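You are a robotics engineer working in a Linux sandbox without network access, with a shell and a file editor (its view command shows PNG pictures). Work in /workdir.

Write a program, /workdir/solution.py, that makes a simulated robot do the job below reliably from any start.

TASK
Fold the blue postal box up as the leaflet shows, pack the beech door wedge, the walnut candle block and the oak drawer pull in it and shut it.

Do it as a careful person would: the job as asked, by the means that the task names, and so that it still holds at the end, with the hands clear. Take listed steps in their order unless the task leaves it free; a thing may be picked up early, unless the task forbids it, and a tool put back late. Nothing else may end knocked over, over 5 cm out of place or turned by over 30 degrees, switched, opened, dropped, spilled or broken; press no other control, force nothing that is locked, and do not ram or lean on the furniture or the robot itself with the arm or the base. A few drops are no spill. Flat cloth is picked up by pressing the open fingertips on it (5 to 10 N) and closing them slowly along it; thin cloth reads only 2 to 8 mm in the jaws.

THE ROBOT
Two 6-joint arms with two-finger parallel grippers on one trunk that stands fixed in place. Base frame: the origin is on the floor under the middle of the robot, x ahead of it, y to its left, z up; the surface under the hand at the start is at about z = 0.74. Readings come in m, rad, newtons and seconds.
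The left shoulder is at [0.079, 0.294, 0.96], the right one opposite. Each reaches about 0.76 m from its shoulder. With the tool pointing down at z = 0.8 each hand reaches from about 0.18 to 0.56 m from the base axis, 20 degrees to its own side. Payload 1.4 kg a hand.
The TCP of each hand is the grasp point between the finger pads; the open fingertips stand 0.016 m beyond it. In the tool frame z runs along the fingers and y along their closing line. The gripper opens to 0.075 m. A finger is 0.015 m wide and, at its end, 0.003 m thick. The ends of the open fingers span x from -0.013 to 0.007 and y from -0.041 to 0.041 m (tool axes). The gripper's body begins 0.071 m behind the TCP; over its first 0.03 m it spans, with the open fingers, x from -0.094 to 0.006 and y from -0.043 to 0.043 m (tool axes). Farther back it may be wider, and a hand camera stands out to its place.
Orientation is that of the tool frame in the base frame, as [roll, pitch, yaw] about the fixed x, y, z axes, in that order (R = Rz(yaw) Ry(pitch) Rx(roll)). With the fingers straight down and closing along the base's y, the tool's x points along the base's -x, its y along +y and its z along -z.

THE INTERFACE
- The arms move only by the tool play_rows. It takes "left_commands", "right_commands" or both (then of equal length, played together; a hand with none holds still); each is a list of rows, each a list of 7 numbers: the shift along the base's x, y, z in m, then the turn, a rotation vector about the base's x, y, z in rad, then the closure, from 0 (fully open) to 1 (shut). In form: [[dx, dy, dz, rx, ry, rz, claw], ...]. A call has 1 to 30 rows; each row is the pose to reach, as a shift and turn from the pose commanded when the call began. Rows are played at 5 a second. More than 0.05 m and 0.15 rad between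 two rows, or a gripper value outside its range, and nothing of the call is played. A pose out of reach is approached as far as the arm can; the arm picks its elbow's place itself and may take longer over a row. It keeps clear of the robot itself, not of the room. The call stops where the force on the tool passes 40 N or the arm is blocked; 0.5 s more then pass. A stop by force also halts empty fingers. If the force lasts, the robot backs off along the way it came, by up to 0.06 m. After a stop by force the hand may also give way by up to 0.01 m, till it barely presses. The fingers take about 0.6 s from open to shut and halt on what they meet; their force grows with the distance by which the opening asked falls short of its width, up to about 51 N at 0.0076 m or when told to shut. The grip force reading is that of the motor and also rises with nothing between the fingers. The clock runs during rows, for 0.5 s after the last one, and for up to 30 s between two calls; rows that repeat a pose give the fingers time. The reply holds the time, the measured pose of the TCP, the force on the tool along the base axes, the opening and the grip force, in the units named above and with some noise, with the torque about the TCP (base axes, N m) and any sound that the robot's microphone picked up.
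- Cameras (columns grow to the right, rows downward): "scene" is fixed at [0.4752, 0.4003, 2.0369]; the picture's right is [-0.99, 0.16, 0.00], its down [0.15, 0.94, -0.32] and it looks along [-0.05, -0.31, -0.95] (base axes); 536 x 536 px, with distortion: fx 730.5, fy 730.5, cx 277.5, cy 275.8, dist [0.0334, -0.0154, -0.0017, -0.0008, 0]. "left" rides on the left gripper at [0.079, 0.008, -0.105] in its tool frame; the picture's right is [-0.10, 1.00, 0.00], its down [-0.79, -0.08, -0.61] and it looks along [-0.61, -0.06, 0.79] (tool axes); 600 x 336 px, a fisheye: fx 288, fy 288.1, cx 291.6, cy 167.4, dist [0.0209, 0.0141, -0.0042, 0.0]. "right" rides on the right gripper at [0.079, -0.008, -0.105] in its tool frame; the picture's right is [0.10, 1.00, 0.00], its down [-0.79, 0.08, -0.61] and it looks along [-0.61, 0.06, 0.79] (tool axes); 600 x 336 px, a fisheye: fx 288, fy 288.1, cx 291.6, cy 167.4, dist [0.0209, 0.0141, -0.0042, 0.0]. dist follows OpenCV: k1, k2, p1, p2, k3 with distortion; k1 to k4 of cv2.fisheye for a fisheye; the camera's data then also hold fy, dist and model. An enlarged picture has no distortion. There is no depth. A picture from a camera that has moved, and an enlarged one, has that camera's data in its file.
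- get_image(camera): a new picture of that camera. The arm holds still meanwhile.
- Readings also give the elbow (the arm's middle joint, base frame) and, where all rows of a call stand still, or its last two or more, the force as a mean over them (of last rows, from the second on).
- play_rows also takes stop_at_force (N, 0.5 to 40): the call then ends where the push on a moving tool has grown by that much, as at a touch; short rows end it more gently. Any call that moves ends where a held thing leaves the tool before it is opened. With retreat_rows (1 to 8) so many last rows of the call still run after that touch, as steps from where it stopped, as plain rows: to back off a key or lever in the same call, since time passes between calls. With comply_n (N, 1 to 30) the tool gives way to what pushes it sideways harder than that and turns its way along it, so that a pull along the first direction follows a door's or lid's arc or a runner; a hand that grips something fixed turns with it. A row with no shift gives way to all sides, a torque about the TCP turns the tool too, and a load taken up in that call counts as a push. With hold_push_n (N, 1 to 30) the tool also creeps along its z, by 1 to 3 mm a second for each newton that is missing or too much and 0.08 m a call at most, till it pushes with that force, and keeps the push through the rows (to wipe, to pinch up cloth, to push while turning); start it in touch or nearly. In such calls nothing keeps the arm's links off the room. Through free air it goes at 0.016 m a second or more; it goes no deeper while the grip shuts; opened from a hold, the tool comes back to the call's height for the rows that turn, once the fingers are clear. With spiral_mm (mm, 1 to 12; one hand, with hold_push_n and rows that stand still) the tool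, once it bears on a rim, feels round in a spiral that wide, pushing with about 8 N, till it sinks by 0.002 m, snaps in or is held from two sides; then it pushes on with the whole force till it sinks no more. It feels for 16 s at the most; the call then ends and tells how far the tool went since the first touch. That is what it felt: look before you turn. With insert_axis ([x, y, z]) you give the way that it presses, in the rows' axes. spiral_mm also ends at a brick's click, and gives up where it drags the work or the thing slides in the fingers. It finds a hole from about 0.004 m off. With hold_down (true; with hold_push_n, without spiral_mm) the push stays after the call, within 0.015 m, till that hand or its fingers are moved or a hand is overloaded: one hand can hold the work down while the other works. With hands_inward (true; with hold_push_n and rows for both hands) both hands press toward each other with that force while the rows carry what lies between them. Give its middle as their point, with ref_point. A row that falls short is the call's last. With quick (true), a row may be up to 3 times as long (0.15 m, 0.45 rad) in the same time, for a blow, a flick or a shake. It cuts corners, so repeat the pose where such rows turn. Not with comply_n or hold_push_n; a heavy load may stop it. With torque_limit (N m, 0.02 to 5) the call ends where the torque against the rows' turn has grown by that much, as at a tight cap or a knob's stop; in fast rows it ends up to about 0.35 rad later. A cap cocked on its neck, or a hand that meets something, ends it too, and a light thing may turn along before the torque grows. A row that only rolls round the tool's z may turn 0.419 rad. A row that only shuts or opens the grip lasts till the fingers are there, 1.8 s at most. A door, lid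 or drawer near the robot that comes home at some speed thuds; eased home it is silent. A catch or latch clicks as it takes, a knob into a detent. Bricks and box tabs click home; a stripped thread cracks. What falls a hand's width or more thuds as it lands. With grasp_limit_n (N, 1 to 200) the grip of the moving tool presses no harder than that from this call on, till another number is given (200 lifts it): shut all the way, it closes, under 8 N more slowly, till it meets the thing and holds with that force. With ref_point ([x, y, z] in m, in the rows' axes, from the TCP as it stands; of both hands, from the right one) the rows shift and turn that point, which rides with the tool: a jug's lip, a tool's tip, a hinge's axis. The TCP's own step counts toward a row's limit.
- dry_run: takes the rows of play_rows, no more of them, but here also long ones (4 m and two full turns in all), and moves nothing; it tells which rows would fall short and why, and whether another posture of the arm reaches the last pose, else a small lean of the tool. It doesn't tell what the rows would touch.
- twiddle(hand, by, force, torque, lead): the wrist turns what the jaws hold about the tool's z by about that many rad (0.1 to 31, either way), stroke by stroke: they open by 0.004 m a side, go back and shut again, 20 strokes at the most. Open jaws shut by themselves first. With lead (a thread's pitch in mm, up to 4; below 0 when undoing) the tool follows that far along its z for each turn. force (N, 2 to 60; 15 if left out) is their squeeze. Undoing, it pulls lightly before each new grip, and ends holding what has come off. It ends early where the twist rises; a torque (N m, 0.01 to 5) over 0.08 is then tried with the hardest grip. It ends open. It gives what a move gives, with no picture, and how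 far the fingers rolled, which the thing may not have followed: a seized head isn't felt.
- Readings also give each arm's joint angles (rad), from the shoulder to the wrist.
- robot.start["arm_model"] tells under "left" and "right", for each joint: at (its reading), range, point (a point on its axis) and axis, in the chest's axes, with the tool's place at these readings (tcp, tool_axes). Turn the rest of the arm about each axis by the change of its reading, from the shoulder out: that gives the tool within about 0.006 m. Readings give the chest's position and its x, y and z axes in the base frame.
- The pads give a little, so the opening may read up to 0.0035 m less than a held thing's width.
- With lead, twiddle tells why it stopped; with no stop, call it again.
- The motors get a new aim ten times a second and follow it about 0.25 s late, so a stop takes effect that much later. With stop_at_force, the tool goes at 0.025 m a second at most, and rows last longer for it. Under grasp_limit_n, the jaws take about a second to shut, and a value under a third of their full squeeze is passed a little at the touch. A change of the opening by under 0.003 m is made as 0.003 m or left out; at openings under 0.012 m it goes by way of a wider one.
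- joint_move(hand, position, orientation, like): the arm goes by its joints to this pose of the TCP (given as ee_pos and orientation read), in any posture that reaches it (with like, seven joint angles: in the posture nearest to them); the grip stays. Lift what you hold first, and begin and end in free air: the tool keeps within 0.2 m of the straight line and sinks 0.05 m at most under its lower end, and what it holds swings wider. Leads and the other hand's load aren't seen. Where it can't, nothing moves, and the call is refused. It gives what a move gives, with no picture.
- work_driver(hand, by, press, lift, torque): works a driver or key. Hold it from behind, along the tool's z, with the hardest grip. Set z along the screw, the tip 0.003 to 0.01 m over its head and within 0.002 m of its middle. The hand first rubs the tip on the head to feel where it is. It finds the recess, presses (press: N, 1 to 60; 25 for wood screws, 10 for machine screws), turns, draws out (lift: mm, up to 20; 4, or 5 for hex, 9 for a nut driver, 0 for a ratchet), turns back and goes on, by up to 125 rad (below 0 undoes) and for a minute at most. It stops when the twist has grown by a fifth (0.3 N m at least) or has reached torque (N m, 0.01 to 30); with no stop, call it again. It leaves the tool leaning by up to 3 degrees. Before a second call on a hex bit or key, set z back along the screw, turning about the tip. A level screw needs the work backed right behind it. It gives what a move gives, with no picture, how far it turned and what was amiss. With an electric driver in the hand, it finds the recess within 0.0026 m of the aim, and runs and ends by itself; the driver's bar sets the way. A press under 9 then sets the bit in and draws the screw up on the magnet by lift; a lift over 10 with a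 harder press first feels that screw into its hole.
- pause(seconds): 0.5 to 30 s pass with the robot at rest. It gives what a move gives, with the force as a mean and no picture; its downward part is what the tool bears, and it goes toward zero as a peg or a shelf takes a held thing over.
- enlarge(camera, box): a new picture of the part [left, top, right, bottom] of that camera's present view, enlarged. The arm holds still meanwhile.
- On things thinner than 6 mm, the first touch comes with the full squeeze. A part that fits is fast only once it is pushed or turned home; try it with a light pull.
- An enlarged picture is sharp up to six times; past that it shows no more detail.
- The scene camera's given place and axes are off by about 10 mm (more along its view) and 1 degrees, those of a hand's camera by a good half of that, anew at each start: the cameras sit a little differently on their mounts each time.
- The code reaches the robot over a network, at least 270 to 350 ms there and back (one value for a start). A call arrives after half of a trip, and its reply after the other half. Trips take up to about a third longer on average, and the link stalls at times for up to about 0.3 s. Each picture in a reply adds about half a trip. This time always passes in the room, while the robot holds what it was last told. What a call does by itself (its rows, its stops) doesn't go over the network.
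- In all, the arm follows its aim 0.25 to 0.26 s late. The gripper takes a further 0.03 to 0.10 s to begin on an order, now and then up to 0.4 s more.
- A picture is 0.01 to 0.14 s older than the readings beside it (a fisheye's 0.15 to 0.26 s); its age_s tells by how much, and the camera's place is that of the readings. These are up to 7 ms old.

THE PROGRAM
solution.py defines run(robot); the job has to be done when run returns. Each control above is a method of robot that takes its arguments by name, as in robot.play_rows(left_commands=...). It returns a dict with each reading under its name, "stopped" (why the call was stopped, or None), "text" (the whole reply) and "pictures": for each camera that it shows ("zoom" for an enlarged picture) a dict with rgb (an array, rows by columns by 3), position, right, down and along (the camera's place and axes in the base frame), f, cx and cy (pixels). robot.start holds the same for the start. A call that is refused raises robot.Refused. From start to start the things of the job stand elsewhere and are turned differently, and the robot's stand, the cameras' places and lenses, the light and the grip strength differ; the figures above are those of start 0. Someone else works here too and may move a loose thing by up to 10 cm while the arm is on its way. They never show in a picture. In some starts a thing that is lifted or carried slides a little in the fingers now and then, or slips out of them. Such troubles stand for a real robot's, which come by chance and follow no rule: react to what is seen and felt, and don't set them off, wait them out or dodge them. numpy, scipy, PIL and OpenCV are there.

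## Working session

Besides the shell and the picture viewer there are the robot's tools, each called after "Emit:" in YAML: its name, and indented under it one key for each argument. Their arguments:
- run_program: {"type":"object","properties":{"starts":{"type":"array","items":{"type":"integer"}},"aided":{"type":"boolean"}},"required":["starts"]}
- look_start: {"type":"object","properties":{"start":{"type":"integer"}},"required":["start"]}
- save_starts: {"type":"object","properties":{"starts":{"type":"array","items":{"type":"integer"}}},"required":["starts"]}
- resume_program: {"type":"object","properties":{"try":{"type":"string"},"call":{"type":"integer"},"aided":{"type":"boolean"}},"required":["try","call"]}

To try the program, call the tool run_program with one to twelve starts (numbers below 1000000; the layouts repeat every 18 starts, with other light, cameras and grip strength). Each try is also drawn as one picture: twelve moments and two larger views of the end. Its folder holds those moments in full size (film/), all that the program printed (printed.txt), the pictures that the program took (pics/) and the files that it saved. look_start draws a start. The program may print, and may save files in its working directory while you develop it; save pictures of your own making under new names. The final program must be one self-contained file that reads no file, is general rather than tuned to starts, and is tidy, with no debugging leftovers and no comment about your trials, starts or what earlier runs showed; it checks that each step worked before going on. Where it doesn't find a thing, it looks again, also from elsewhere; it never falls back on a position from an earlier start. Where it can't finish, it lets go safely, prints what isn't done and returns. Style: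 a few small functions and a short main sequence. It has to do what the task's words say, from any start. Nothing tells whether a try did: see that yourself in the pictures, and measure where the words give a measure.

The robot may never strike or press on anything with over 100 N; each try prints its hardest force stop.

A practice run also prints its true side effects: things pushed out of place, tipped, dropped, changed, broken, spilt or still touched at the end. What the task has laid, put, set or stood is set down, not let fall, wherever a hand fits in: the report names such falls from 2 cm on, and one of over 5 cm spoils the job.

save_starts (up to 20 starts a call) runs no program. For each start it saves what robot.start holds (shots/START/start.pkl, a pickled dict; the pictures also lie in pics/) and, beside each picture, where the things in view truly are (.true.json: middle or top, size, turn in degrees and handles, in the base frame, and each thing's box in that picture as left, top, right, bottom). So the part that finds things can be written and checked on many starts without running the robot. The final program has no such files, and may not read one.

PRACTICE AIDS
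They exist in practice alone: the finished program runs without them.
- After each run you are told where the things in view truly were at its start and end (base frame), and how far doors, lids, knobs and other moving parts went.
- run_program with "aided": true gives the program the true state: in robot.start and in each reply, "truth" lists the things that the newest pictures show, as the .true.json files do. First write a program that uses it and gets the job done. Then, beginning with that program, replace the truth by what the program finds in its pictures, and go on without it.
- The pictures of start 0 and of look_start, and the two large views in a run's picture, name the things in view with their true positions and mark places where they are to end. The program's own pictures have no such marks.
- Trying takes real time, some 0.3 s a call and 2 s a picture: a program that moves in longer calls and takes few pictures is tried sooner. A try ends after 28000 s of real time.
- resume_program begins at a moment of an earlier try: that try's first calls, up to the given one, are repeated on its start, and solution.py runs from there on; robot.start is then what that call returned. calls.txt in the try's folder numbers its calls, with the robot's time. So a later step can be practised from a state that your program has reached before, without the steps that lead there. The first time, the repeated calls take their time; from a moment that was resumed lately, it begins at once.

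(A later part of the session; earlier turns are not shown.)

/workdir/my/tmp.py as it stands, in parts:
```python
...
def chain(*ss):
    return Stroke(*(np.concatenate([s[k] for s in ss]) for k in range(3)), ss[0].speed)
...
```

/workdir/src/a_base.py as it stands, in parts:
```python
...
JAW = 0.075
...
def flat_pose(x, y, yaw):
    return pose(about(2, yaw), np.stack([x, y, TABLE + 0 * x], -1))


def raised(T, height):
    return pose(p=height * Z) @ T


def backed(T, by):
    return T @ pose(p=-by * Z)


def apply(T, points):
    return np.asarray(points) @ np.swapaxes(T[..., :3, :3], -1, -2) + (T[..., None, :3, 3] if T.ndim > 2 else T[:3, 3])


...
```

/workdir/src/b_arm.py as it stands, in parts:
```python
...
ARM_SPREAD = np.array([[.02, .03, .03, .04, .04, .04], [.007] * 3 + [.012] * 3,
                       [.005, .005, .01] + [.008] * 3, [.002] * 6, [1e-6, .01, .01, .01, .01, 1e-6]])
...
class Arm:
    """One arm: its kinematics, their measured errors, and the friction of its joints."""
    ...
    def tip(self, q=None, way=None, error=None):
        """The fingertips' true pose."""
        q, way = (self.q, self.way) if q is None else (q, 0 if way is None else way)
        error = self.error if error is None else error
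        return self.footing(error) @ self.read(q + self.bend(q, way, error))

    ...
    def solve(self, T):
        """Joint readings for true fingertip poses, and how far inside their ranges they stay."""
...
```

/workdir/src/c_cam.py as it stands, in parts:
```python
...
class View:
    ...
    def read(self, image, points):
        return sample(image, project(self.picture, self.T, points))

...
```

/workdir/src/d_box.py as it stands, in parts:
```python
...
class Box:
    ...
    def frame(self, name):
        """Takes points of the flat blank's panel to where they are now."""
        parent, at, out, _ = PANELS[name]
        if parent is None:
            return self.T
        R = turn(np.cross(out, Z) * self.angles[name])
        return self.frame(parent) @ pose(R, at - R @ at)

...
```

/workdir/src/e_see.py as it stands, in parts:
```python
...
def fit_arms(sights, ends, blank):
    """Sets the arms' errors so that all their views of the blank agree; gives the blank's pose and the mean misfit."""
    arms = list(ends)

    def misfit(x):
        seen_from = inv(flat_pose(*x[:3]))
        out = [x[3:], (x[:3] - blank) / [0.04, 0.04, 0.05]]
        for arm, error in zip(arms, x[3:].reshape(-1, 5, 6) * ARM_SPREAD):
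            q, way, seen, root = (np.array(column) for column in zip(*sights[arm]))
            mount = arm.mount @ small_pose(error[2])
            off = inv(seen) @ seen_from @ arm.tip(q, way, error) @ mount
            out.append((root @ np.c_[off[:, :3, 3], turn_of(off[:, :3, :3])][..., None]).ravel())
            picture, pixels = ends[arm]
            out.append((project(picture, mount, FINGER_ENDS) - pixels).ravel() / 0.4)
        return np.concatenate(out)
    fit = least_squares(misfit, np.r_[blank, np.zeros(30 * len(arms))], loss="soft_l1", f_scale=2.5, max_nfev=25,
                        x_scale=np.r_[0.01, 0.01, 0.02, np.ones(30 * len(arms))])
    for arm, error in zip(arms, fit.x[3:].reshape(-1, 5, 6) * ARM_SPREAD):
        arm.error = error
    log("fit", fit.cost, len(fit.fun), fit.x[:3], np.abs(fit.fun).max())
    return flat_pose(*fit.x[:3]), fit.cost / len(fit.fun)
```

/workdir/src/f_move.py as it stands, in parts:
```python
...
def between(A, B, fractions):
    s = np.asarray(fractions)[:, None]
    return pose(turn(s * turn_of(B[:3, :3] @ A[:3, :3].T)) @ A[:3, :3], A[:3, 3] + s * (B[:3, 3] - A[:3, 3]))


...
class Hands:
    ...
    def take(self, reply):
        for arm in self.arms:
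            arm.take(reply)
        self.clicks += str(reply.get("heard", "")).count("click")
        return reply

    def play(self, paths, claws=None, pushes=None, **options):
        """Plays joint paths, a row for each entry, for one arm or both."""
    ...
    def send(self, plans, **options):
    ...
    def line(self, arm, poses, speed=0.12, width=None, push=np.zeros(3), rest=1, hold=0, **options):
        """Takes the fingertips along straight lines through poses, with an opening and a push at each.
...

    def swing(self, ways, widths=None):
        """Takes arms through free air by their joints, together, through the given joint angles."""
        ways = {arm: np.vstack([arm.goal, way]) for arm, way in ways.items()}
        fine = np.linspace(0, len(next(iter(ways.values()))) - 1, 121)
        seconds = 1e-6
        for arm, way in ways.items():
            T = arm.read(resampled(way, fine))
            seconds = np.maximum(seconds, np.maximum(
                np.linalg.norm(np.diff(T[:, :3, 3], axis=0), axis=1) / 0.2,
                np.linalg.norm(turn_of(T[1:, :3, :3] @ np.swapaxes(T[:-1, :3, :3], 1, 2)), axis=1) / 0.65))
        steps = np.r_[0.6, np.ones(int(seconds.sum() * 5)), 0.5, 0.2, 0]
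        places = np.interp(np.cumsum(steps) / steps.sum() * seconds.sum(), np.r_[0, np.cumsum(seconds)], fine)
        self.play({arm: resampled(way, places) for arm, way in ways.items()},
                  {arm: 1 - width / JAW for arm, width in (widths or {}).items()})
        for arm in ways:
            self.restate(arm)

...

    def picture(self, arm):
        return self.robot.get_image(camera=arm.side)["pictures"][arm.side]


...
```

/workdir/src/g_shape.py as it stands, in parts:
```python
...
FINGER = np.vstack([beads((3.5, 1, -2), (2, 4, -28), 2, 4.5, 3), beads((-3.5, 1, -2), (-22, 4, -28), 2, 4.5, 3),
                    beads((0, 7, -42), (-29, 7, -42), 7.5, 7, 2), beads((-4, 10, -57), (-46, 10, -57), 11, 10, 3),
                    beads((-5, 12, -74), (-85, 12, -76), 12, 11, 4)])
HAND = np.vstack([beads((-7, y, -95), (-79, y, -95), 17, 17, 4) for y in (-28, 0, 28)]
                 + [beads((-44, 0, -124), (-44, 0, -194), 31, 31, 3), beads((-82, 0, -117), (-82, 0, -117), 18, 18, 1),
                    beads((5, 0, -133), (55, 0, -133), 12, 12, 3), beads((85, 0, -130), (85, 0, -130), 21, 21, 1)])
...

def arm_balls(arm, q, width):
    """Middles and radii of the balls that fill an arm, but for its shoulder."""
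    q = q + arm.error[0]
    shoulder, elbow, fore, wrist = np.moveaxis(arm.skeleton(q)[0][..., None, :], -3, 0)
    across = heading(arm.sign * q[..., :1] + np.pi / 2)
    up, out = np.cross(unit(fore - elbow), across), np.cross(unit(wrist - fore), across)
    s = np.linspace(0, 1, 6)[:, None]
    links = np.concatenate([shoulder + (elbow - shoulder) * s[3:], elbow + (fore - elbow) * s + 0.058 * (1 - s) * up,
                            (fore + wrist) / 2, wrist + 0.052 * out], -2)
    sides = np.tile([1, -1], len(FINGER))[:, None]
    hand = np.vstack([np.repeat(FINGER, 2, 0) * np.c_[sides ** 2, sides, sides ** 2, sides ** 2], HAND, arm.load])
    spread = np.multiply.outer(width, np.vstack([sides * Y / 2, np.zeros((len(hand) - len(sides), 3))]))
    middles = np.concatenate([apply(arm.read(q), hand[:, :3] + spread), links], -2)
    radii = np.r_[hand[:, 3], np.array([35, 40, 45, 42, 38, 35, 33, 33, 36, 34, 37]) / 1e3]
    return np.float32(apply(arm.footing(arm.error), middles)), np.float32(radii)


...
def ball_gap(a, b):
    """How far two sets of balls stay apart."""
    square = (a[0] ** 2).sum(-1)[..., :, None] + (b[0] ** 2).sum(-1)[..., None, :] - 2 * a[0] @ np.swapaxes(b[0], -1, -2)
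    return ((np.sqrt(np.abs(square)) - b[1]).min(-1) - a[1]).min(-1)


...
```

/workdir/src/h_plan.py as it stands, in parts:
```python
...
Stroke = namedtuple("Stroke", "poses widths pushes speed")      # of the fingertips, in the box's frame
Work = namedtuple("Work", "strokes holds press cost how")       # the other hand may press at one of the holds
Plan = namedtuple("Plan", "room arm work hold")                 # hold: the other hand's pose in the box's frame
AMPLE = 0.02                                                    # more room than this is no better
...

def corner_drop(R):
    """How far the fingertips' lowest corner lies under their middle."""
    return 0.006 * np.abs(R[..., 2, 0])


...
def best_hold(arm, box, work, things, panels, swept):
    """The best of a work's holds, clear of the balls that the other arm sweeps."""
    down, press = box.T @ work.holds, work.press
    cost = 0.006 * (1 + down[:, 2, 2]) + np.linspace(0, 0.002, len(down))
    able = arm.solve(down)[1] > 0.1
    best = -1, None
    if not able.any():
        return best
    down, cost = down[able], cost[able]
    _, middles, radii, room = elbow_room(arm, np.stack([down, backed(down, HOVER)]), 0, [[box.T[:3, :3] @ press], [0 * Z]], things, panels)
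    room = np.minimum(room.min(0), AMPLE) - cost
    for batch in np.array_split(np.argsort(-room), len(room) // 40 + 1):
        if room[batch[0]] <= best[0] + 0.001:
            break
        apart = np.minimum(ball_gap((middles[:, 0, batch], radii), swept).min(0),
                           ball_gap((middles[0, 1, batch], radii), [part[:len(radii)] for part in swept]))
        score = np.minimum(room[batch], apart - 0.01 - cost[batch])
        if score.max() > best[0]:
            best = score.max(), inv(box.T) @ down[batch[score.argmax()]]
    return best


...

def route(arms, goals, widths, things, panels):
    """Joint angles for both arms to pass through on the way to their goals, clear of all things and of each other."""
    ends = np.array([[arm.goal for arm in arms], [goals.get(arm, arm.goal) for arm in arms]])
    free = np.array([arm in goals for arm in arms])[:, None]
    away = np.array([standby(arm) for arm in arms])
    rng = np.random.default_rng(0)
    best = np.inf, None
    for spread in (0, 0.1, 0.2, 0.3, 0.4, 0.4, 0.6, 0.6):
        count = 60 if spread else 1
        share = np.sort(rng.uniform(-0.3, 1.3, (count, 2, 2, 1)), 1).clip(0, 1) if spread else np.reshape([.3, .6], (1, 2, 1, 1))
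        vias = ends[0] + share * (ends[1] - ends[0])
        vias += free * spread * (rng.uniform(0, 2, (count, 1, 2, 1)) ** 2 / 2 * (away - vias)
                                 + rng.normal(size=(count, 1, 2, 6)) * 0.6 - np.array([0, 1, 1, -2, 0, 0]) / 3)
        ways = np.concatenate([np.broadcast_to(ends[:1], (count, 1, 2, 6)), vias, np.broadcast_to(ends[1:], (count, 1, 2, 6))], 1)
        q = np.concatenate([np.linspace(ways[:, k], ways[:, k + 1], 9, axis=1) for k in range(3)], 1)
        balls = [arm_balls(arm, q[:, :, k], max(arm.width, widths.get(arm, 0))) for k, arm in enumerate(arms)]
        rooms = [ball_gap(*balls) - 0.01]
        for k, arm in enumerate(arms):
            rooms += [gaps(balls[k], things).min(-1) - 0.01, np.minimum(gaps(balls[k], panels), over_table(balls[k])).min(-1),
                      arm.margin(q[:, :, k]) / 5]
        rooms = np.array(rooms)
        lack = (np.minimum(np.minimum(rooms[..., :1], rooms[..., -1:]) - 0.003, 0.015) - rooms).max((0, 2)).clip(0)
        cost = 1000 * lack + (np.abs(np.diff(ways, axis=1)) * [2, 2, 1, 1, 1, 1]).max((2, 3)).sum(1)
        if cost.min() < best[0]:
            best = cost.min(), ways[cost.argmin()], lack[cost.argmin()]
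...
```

View /workdir/start0/pics/000_scene.png

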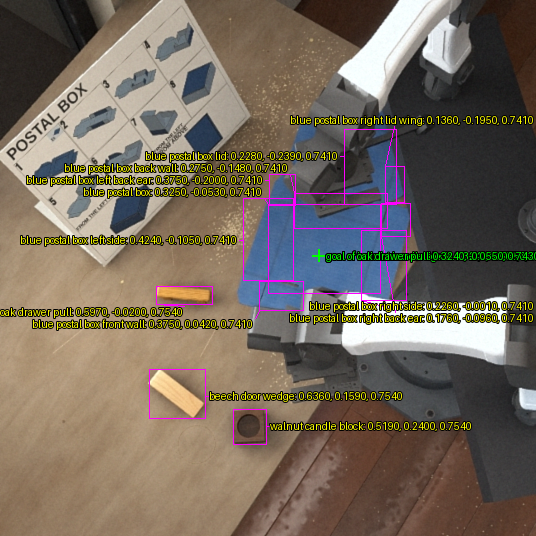

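```bash
cd /workdir && sed -n '/def begin/,/^# ---/p' src_old/j_job.py | head -60; head -30 runs/052_start6/calls.txt | tail -5; grep -n "CYCLE\|inner" runs/047_start6/log.txt | cut -c1-200 | head -60
```

```text
    def begin(self, plan, gap=0):
        """Brings the working hand to its start, and has the other one press the card down or keep away."""
        arm, other, first = plan.arm, self.hands.other(plan.arm), plan.work.strokes[0]
        aside = standby(other) if plan.hold is None else backed(self.box.T @ plan.hold, HOVER)
        self.travel({arm: self.box.T @ first.poses[0], other: aside}, {arm: first.widths[0], other: gap})
        if plan.hold is not None:
            down = self.box.T @ plan.hold
            self.hands.line(other, [raised(backed(down, 0.004), 0.005), down, down, down], 0.06, push=np.outer([0, -1, -5, -10], Z))

    def look(self, arm):
        sync(self)

    def do(self, arm, s, **options):
        reply = self.hands.line(arm, self.box.T @ s.poses, s.speed, s.widths, wrench(s.pushes, self.box.T[:3, :3]), **options)
        note(self, arm, s)
        return reply

    def end(self, plan):
        if plan.hold is not None:
            other = self.hands.other(plan.arm)
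            self.hands.line(other, [other.tip(), raised(other.tip(), 0.005), backed(other.tip(), HOVER)], 0.1)
26 58.3 s play_rows
27 58.7 s get_image
28 61.2 s play_rows
29 66.8 s play_rows
30 71.9 s play_rows
1:[291 714s] front=90? rim=81? inner=98 flap=1 side+=89 wing+=1 backE+=85 frontE+=90? side-=89 wing-=103 backE-=94 frontE-=90? box=(340, 14, 157.0, 0)
8:[299 740s] CYCLE 0 box=(387, 63, 168.0, 0)
9:[300 744s]     inner [-22.4  -7.4  -2.6] outer [45.6 -7.2 -4.4] roll -1.6 w 68.0 grip 17 [ -4.9 -10.4  27.9] box=(387, 62, 168.0, 0)
10:[301 746s]     inner [-22.3  -7.   -1.2] outer [38.9 -7.  15.5] roll 15.3 w 63.5 grip 11 [-4.2 -7.4 24.4] flap=29
11:[302 749s]     inner [-23.4  -0.3  20.3] outer [51.5 -0.3 20.4] roll 0.0 w 74.9 grip 0 [ 0.3  1.4 -4.2] flap=9
12:[303 749s] CYCLE 1 
13:[304 753s]     inner [-22.5  -7.8  -2. ] outer [44.8 -7.5 -3.6] roll -1.4 w 67.3 grip 15 [-2.7 -7.2 26.8] box=(387, 61, 168.0, 0)
14:[305 757s]     inner [-18.8  -7.4  -1. ] outer [25.7 -7.2 26.5] roll 31.8 w 52.4 grip 7 [-4.  -6.5 23.3] flap=60
15:[306 760s]     inner [-20.3   3.9  21.9] outer [54.6  4.1 21.6] roll -0.2 w 74.9 grip 0 [ 1.7  1.3 -3.5] flap=28 box=(387, 61, 169.0, 0)
16:[307 760s] CYCLE 2 
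17:[308 764s]     inner [-25.8  -7.2  -2.4] outer [39.6 -7.1 -3.8] roll -1.2 w 65.4 grip 11 [-3.9 -6.8 26.2] flap=29
18:[309 767s]     inner [-29.4  -6.   -1.3] outer [ 7.6 -5.7 19.8] roll 29.7 w 42.6 grip 0 [-5.1 -7.8 23.8] flap=95 backE-=93
19:[310 769s]     inner [-28.3  -5.8  -1.5] outer [ 8.5 -5.5 19.9] roll 30.3 w 42.6 grip 0 [-4.8 -6.  24.7] 
21:[312 774s]     inner [-28.   -0.3  20.7] outer [45.3 -0.  20.5] roll -0.1 w 73.3 grip 0 [-0.2  2.  -2.7] flap=53 wing+=0 box=(387, 60, 169.0, 0)
22:[313 774s] CYCLE 3 
23:[314 777s]     inner [-28.1  -0.1  55.9] outer [45.2  0.1 55.6] roll -0.2 w 73.3 grip 0 [-0.6  0.8 -3.9] 
27:[316 781s] CYCLE 0 
28:[317 785s]     inner [-22.7 226.7  -1.2] outer [ 44.1 226.5  -3.5] roll -2.0 w 66.9 grip 17 [-12.6   0.2  29.4] flap=52 wing+=1 box=(386, 60, 168.0, 0)
29:[318 788s]     inner [-21.6 227.   -0.3] outer [ 38.2 227.2  15.7] roll 15.0 w 61.9 grip 12 [-10.   -0.3  23.8] wing+=28
30:[319 790s]     inner [-21.2 225.   22.1] outer [ 53.7 224.7  22.3] roll 0.1 w 74.9 grip 0 [ 0.9 -1.6 -3.1] wing+=8
31:[320 790s] CYCLE 1 
32:[321 794s]     inner [-23.6 226.6  -1. ] outer [ 43.7 226.6  -3.1] roll -1.8 w 67.3 grip 14 [-8.9  0.  25.8] box=(385, 60, 168.0, 0)
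33:[322 797s]     inner [-19.6 226.   -0.3] outer [ 24.9 226.4  26.8] roll 31.3 w 52.1 grip 8 [-9.9 -1.2 24.2] wing+=59
34:[323 801s]     inner [-20.1 223.7  22.2] outer [ 54.8 223.5  22.4] roll 0.2 w 74.9 grip 0 [ 2.   0.1 -4. ] wing+=27
35:[324 801s] CYCLE 2 
36:[325 804s]     inner [-28.1 224.7  -1. ] outer [ 38.8 224.5  -2.9] roll -1.7 w 66.9 grip 12 [-10.3  -0.3  26.2] wing+=28 box=(384, 60, 168.0, 0)
37:[326 808s]     inner [-30.1 223.9  -0.8] outer [  5.1 224.5  18.8] roll 29.1 w 40.3 grip 0 [-10.4  -0.6  25.3] wing+=98
38:[327 810s]     inner [-27.8 224.   -0.7] outer [-14.6 224.2   7. ] roll 30.3 w 15.2 grip 0 [-9.8 -0.4 25.3] wing+=146
40:[329 820s]     inner [-27.7 225.2  22.2] outer [ 46.8 225.3  22.4] roll 0.1 w 74.5 grip 0 [ 0.8 -1.7 -3.7] wing+=86
41:[330 820s] CYCLE 3 
42:[331 824s]     inner [-42.9 223.3  -1.1] outer [  3.1 223.4  -2.9] roll -2.2 w 46.0 grip 4 [-11.4   0.6  25.4] wing+=89 box=(383, 60, 168.0, 0)
43:[332 828s]     inner [-43.3 223.1  -0.4] outer [-29.7 223.2   3.5] roll 16.1 w 14.1 grip 0 [-8.   0.8 25.1] wing+=172
45:[334 836s]     inner [-42.9 225.4  22.4] outer [ 32.  225.4  22.1] roll -0.2 w 74.9 grip 0 [ 1.2 -1.3 -5.1] wing+=102
46:[335 836s] CYCLE 4 
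47:[336 839s]     inner [-43.4 225.5  57.2] outer [ 31.5 225.7  56.9] roll -0.2 w 74.9 grip 0 [ 1.1 -1.  -3.7] 
49:[336 839s] front=90? rim=81? inner=98 flap=52 side+=89 wing+=102 backE+=85 frontE+=90 side-=89 wing-=102 backE-=93 frontE-=90? box=(383, 60, 168.0, 0)
101:[399 1011s] front=90? rim=81? inner=98? flap=52? side+=89? wing+=102? backE+=85? frontE+=90? side-=92? wing-=102? backE-=93? frontE-=90? box=(422, 476, -14.0, 0)
```

```bash
cd /workdir && df -h . | tail -1; du -sh runs; ls runs/052_start6/pics | head; cat runs/052_start6/pics/$(ls runs/052_start6/pics | grep json | tail -1) | head -c 700; python3 - <<'E'
import re
def sub(path, old, new, count=1):
    s=open(path).read(); assert old in s, (path, old); open(path,'w').write(s.replace(old,new,count))
sub('src/f_move.py','''    def picture(self, arm):
        return self.robot.get_image(camera=arm.side)["pictures"][arm.side]
''','''    def picture(self, camera):
        return self.take(self.robot.get_image(camera=camera))["pictures"][camera]

    def enlarged(self, box):
        return self.take(self.robot.enlarge(camera="scene", box=[int(edge) for edge in box]))["pictures"]["zoom"]
''')
sub('src/f_move.py','''    def swing(self, ways, widths=None):''','''    def together(self, ends):
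        """Takes both hands at once along short lines, each to a pose with an opening and a push."""
        shares = np.array([0.2, 0.4, 0.6, 0.8, 1, 1])
        return self.play({arm: arm.solve(between(arm.tip(arm.goal), T, shares))[0] for arm, (T, _, _) in ends.items()},
                         {arm: 1 - width / JAW for arm, (_, width, _) in ends.items()},
                         {arm: arm.push + np.outer(shares, push - arm.push) for arm, (_, _, push) in ends.items()})

    def grip(self, arm, width, **options):
        """Opens or shuts the fingers of a hand that stands still."""
        return self.send({arm: np.tile(np.r_[arm.aim, 1 - np.clip(width / JAW, 0, 1)], (2, 1))}, **options)

    def withdraw(self, arm, by):
        """Takes a hand back from what it touches."""
        T = arm.tip()
        self.line(arm, [T, raised(T, 0.005), backed(raised(T, 0.005), by)], 0.1)

    def swing(self, ways, widths=None):''')
sub('src/g_shape.py','''def arm_balls(arm, q, width):''','''def hand_balls(width, load=Arm.load):
    """Middles and radii of the balls that fill a hand, in the fingertips' frame."""
    sides = np.tile([1, -1], len(FINGER))[:, None]
    hand = np.vstack([np.repeat(FINGER, 2, 0) * np.c_[sides ** 2, sides, sides ** 2, sides ** 2], HAND, load])
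    return hand[:, :3] + np.multiply.outer(width, np.vstack([sides * Y / 2, np.zeros((len(hand) - len(sides), 3))])), hand[:, 3]


def arm_balls(arm, q, width):''')
sub('src/g_shape.py','''    sides = np.tile([1, -1], len(FINGER))[:, None]
    hand = np.vstack([np.repeat(FINGER, 2, 0) * np.c_[sides ** 2, sides, sides ** 2, sides ** 2], HAND, arm.load])
    spread = np.multiply.outer(width, np.vstack([sides * Y / 2, np.zeros((len(hand) - len(sides), 3))]))
    middles = np.concatenate([apply(arm.read(q), hand[:, :3] + spread), links], -2)
    radii = np.r_[hand[:, 3], np.array([35, 40, 45, 42, 38, 35, 33, 33, 36, 34, 37]) / 1e3]
''','''    hand, radii = hand_balls(width, arm.load)
    middles = np.concatenate([apply(arm.read(q), hand), links], -2)
    radii = np.r_[radii, np.array([35, 40, 45, 42, 38, 35, 33, 33, 36, 34, 37]) / 1e3]
''')
sub('src/h_plan.py','''Plan = namedtuple(''','''Task = namedtuple("Task", "works moving states enough", defaults=((), 0.006))   # the moving panels pass the states
Plan = namedtuple(''')
sub('src/h_plan.py','''def corner_drop(R):''','''def chain(*strokes):
    return Stroke(*(np.concatenate([s[k] for s in strokes]) for k in range(3)), strokes[0].speed)


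def arc(radius, angles, along=0.0):
    """Points round a crease, in its frame."""
    angles = np.atleast_1d(angles)
    return np.c_[radius * np.cos(angles), along + 0 * angles, radius * np.sin(angles)]


def corner_drop(R):''')
sub('src/h_plan.py','apart - 0.01 - cost[batch]','apart - 0.02 - cost[batch]')
sub('src/h_plan.py','def route(arms, goals, widths, things, panels):','def route(arms, goals, widths, things, panels, rng):')
sub('src/h_plan.py','    rng = np.random.default_rng(0)\n','')
sub('src/h_plan.py','ball_gap(*balls) - 0.01]','ball_gap(*balls) - 0.02]')
sub('src/e_see.py','''    """Sets the arms' errors so that all their views of the blank agree; gives the blank's pose and the mean misfit."""''','''    """The blank's pose and the arms' errors with which all their views of it agree, and the mean misfit."""''')
sub('src/e_see.py','''    for arm, error in zip(arms, fit.x[3:].reshape(-1, 5, 6) * ARM_SPREAD):
        arm.error = error
''','')
sub('src/e_see.py','return flat_pose(*fit.x[:3]), fit.cost / len(fit.fun)','return flat_pose(*fit.x[:3]), fit.x[3:].reshape(-1, 5, 6) * ARM_SPREAD, fit.cost / len(fit.fun)')
E
```

```text
/dev/vda        252G  1.9G   80G   3% /
296M	runs
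474_left.json
474_left.png
481_left.json
481_left.png
486_left.json
486_left.png
487_zoom.json
487_zoom.png
492_left.json
492_left.png
{"position": [0.6117, 0.6796, 1.3823], "right": [-0.9456, 0.3253, 0.0], "down": [0.2057, 0.598, -0.7746], "along": [-0.252, -0.7325, -0.6324], "f": 1361.0, "cx": 166.2, "cy": 162.5, "age_s": 0.045}
```

```bash
cd /workdir && sed -e 's/  */ /g' runs/039_start6/log.txt | cut -c1-210 | tail -48; sed -e 's/  */ /g' runs/040_start6/log.txt | cut -c1-210 | sed -n 10,20p
```

```text
[199 517s] front=36 rim=1 inner=1 side+=82 backE+=85 frontE+=84 side-=79 backE-=94 frontE-=82 box=(346, 4, 158.0, 0)
[199 517s] plan ['front'] 0.015 left 0.5s p[ -0. -210. 86.] cam -0 lean 15 to -0 HOLD p[ -0. 110. 4.] cam -37 lean 12 to -68
[199 517s] route 0.100 2.945 0.000
[200 524s] aim off left 1.879
[200 524s] aim off right 2.817
[202 528s] at [ 1 -210 49] off [1 0 1] w45 
[203 532s] at [ -3 -107 94] off [-3 3 2] w45 front=86 rim=6 inner=5 frontE+=89 frontE-=89
[204 533s] at [ -1 -84 87] off [-1 12 -2] w48 front=93 rim=16 inner=12 side+=81 frontE+=114 frontE-=106
[204 533s] bend 41.000 place [-21.172 -1.503 84.853] offset [5.468 0. 0.706]
[205 535s] at [ -2 -74 75] off [-2 9 0] w49 rim=43 inner=13 frontE+=109 side-=78 frontE-=103
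[205 535s] bend 66.000 place [-31.678 -1.963 72.393] offset [ 6.923 0. -0.207]
[206 537s] at [ -1 -70 63] off [-1 7 4] w46 front=92 rim=59 inner=15 side+=82 frontE+=105 side-=82 frontE-=106
[206 537s] bend 84.000 place [-34.432 -1.292 61.076] offset [ 6.893 0. -2.448]
[207 538s] at [ -1 -68 57] off [-1 5 10] w42 rim=54 inner=35 side+=83 side-=83 frontE-=105
[207 538s] bend 95.000 place [-34.419 -1.519 54.492] offset [ 6.669 0. -6.627]
[208 540s] at [ -2 -66 53] off [-2 7 16] w36 front=91 rim=53 inner=46 side+=85 frontE+=103 side-=85 frontE-=103
[208 540s] bend 102.000 place [-33.577 -1.802 50.158] offset [ 6.671 0. -11.682]
[209 541s] at [ 1 -70 28] off [1 3 1] w33 front=88 rim=73 inner=69 side+=88 frontE+=90 side-=88 frontE-=89
[209 541s] bend 145.000 place [-28.266 0.995 25.761] offset [ 4.886 0. -6.352]
[210 544s] TEXT ['stopped in row 3 (left hand): the held thing left the tool; the commanded pose is now the measured one']
[210 544s] STOPPED stopped in row 3 (left hand): the held thing left the tool; the commanded pose is now the measured one
[210 544s] at [ 4 -79 16] off [ 4 1 -2] w16 front=90 rim=72 inner=106 frontE-=90
[210 544s] bend 179.000 place [-10.243 4.222 13.308] offset [ 3.141 0. -2.44 ]
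[211 545s] at [ 5 -79 18] off [ 5 -1 -5] w9 rim=73 inner=107 back=1 box=(346, 4, 158.0, 1)
[212 548s] at [ 5 -77 14] off [5 1 3] w9 rim=74 back=0 box=(346, 4, 158.0, 0)
[213 549s] at [ 10 -79 4] off [10 -1 -7] w12 rim=73 inner=106
[214 550s] at [ 10 -80 5] off [10 -2 -6] w14 
[215 553s] at [ 12 -83 69] off [ 1 -3 -1] w18 
[216 555s] at [ 16 -82 55] off [ 6 -5 -2] w0 
[217 557s] at [ 18 -82 52] off [ 8 -4 -5] w0 
[218 558s] at [ 22 -83 49] off [12 -5 -9] w0 
[219 560s] at [ 25 -83 45] off [ 15 -5 -12] w0 
[220 562s] at [ 11 -82 86] off [ 1 -4 -1] w0 
[221 564s] CHECKPOINT rolled call 221
[221 564s] front=90 rim=73 inner=106 side+=88 backE+=85 frontE+=90 side-=88 backE-=94 frontE-=90 box=(346, 4, 158.0, 0)
[228 574s] joint_move None aim-q [ 9.86 -32.354 21.115 -24.085 11.962 15.12 ] lag [ 8.2 -26.583 13.437 -13.11 12.684 12.7 ] off [-0.096 1.13 -0.382]
[229 576s] at [ 1 -77 68] off [ 1 -1 -1] w2 
[230 578s] at [ 4 -77 57] off [ 4 -1 0] w2 rim=74 inner=105
[231 580s] TEXT ['heard: click, click']
[231 580s] at [ 6 -76 54] off [ 6 -1 -3] w2 rim=81 inner=98 side+=89 side-=89
[232 582s] at [ 1 -76 86] off [ 1 0 -1] w2 
[232 582s] CHECKPOINT latched call 232
[232 582s] search -0.016 367 0.004 28.2s
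[232 582s] plan ['floor'] 0.020 left 0.0s p[-86. -40. 76.] cam 90 lean 0 to -180
[232 582s] route 0.100 2.817 0.000
[233 615s] aim off left 0.701
```

```bash
cd /workdir && sed -e 's/  */ /g' runs/036_start6/log.txt | cut -c1-190 | sed -n 1,48p
```

```text
[163 421s] side+=83 backE+=85 frontE+=84 side-=83 backE-=70 frontE-=81 box=(387, 3, 158.0, 0)
[163 421s] search -0.014 174 0.013 0.9s
[163 421s] plan ['floor'] 0.020 left 0.0s p[-86. -40. 76.] cam 90 lean 0 to -180
[163 421s] route 0.100 2.077 0.000
[164 427s] aim off left 1.276
[164 427s] aim off right 3.002
[169 438s] slid to [0.34 0. ] 157.598
[169 438s] plan ['back ear-'] 0.014 left 19.5s p[-45. 94. 75.] cam 20 lean 16 to 20 HOLD p[-60. 270. 5.] cam 6 lean 30 to -128
[169 438s] route 0.100 1.971 0.000
[170 443s] aim off left 1.666
[170 443s] aim off right 2.787
[172 447s] at [-43 96 32] off [2 2 0] w30 side-=84 box=(346, 4, 158.0, 0)
[173 449s] at [-43 97 30] off [ 2 3 -2] w3 
[174 451s] at [-40 74 32] off [2 0 0] w3 back=-1 lid=1 side-=81 backE-=94
[175 454s] at [-52 48 33] off [ 1 -2 1] w3 back=4 lid=0 side-=79 backE-=130 box=(346, 3, 158.0, 5)
[176 456s] at [-74 33 32] off [ 1 -3 0] w3 lid=2 side-=85 backE-=163 box=(346, 3, 158.0, 6)
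[178 465s] at [-42 81 32] off [0 1 0] w17 back=0 lid=0 side-=80 backE-=94 box=(346, 3, 158.0, 0)
[179 467s] at [-43 81 76] off [0 0 1] w20 
[180 469s] CHECKPOINT ears call 180
[180 469s] side+=83 backE+=85 frontE+=84 side-=80 backE-=94 frontE-=81 box=(346, 3, 158.0, 0)
[180 469s] plan ['front'] 0.012 left 0.9s p[ 18. -175. 52.] cam -0 lean 5 to -90 HOLD p[36. 28. 7.] cam 126 lean 45 to 142
[180 469s] route 0.100 1.764 0.000
[181 476s] aim off left 1.698
[181 476s] aim off right 4.279
[183 481s] at [ 22 -173 2] off [4 2 0] w40 box=(346, 4, 158.0, 0)
[184 483s] at [ 21 -165 2] off [3 3 1] w40 
[185 486s] at [ 19 -110 76] off [ 1 25 1] w40 front=1 rim=-1 inner=-1
[186 488s] at [ 16 -171 43] off [-2 4 1] w40 
[187 491s] at [ 22 -171 2] off [4 4 0] w40 
[188 493s] at [ 20 -165 3] off [2 4 1] w40 
[189 496s] at [ 22 -131 77] off [4 4 2] w40 front=34 rim=14 inner=13
[190 498s] at [ 18 -172 43] off [0 3 1] w40 front=12 rim=0 inner=1
[191 500s] at [ 21 -172 5] off [3 4 2] w40 front=4 inner=0
[192 502s] at [ 20 -164 5] off [2 4 2] w40 front=3
[193 504s] at [ 20 -150 55] off [2 3 3] w40 front=27 rim=5 inner=4
[193 504s] angle 30.913 offset [ 1.623 0. -1.548]
[194 506s] at [ 20 -130 79] off [2 2 3] w40 front=41 rim=9 inner=8
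[194 506s] angle 48.612 offset [ 1.829 0. -2.355]
[195 508s] at [ 20 -102 96] off [2 1 5] w40 front=59 frontE-=82
[195 508s] angle 67.262 offset [ 1.408 0. -3.501]
[196 510s] at [ 20 -80 98] off [2 2 2] w40 front=72 rim=8 inner=7 side+=82 frontE+=86 side-=79 frontE-=85
[196 510s] angle 79.872 offset [ 1.741 0. -2.904]
[197 511s] 
[198 514s] at [ 18 -154 135] off [0 1 0] w40 front=36 rim=1 inner=1 frontE+=84 frontE-=82
[199 517s] CHECKPOINT front call 199
[199 517s] front=36 rim=1 inner=1 side+=82 backE+=85 frontE+=84 side-=79 backE-=94 frontE-=82 box=(346, 4, 158.0, 0)
[199 517s] plan ['front'] 0.015 left 0.4s p[ -0. -210. 86.] cam -0 lean 15 to -0 HOLD p[ -0. 110. 4.] cam -37 lean 12 to -68
[199 517s] route 0.100 2.945 0.000
```

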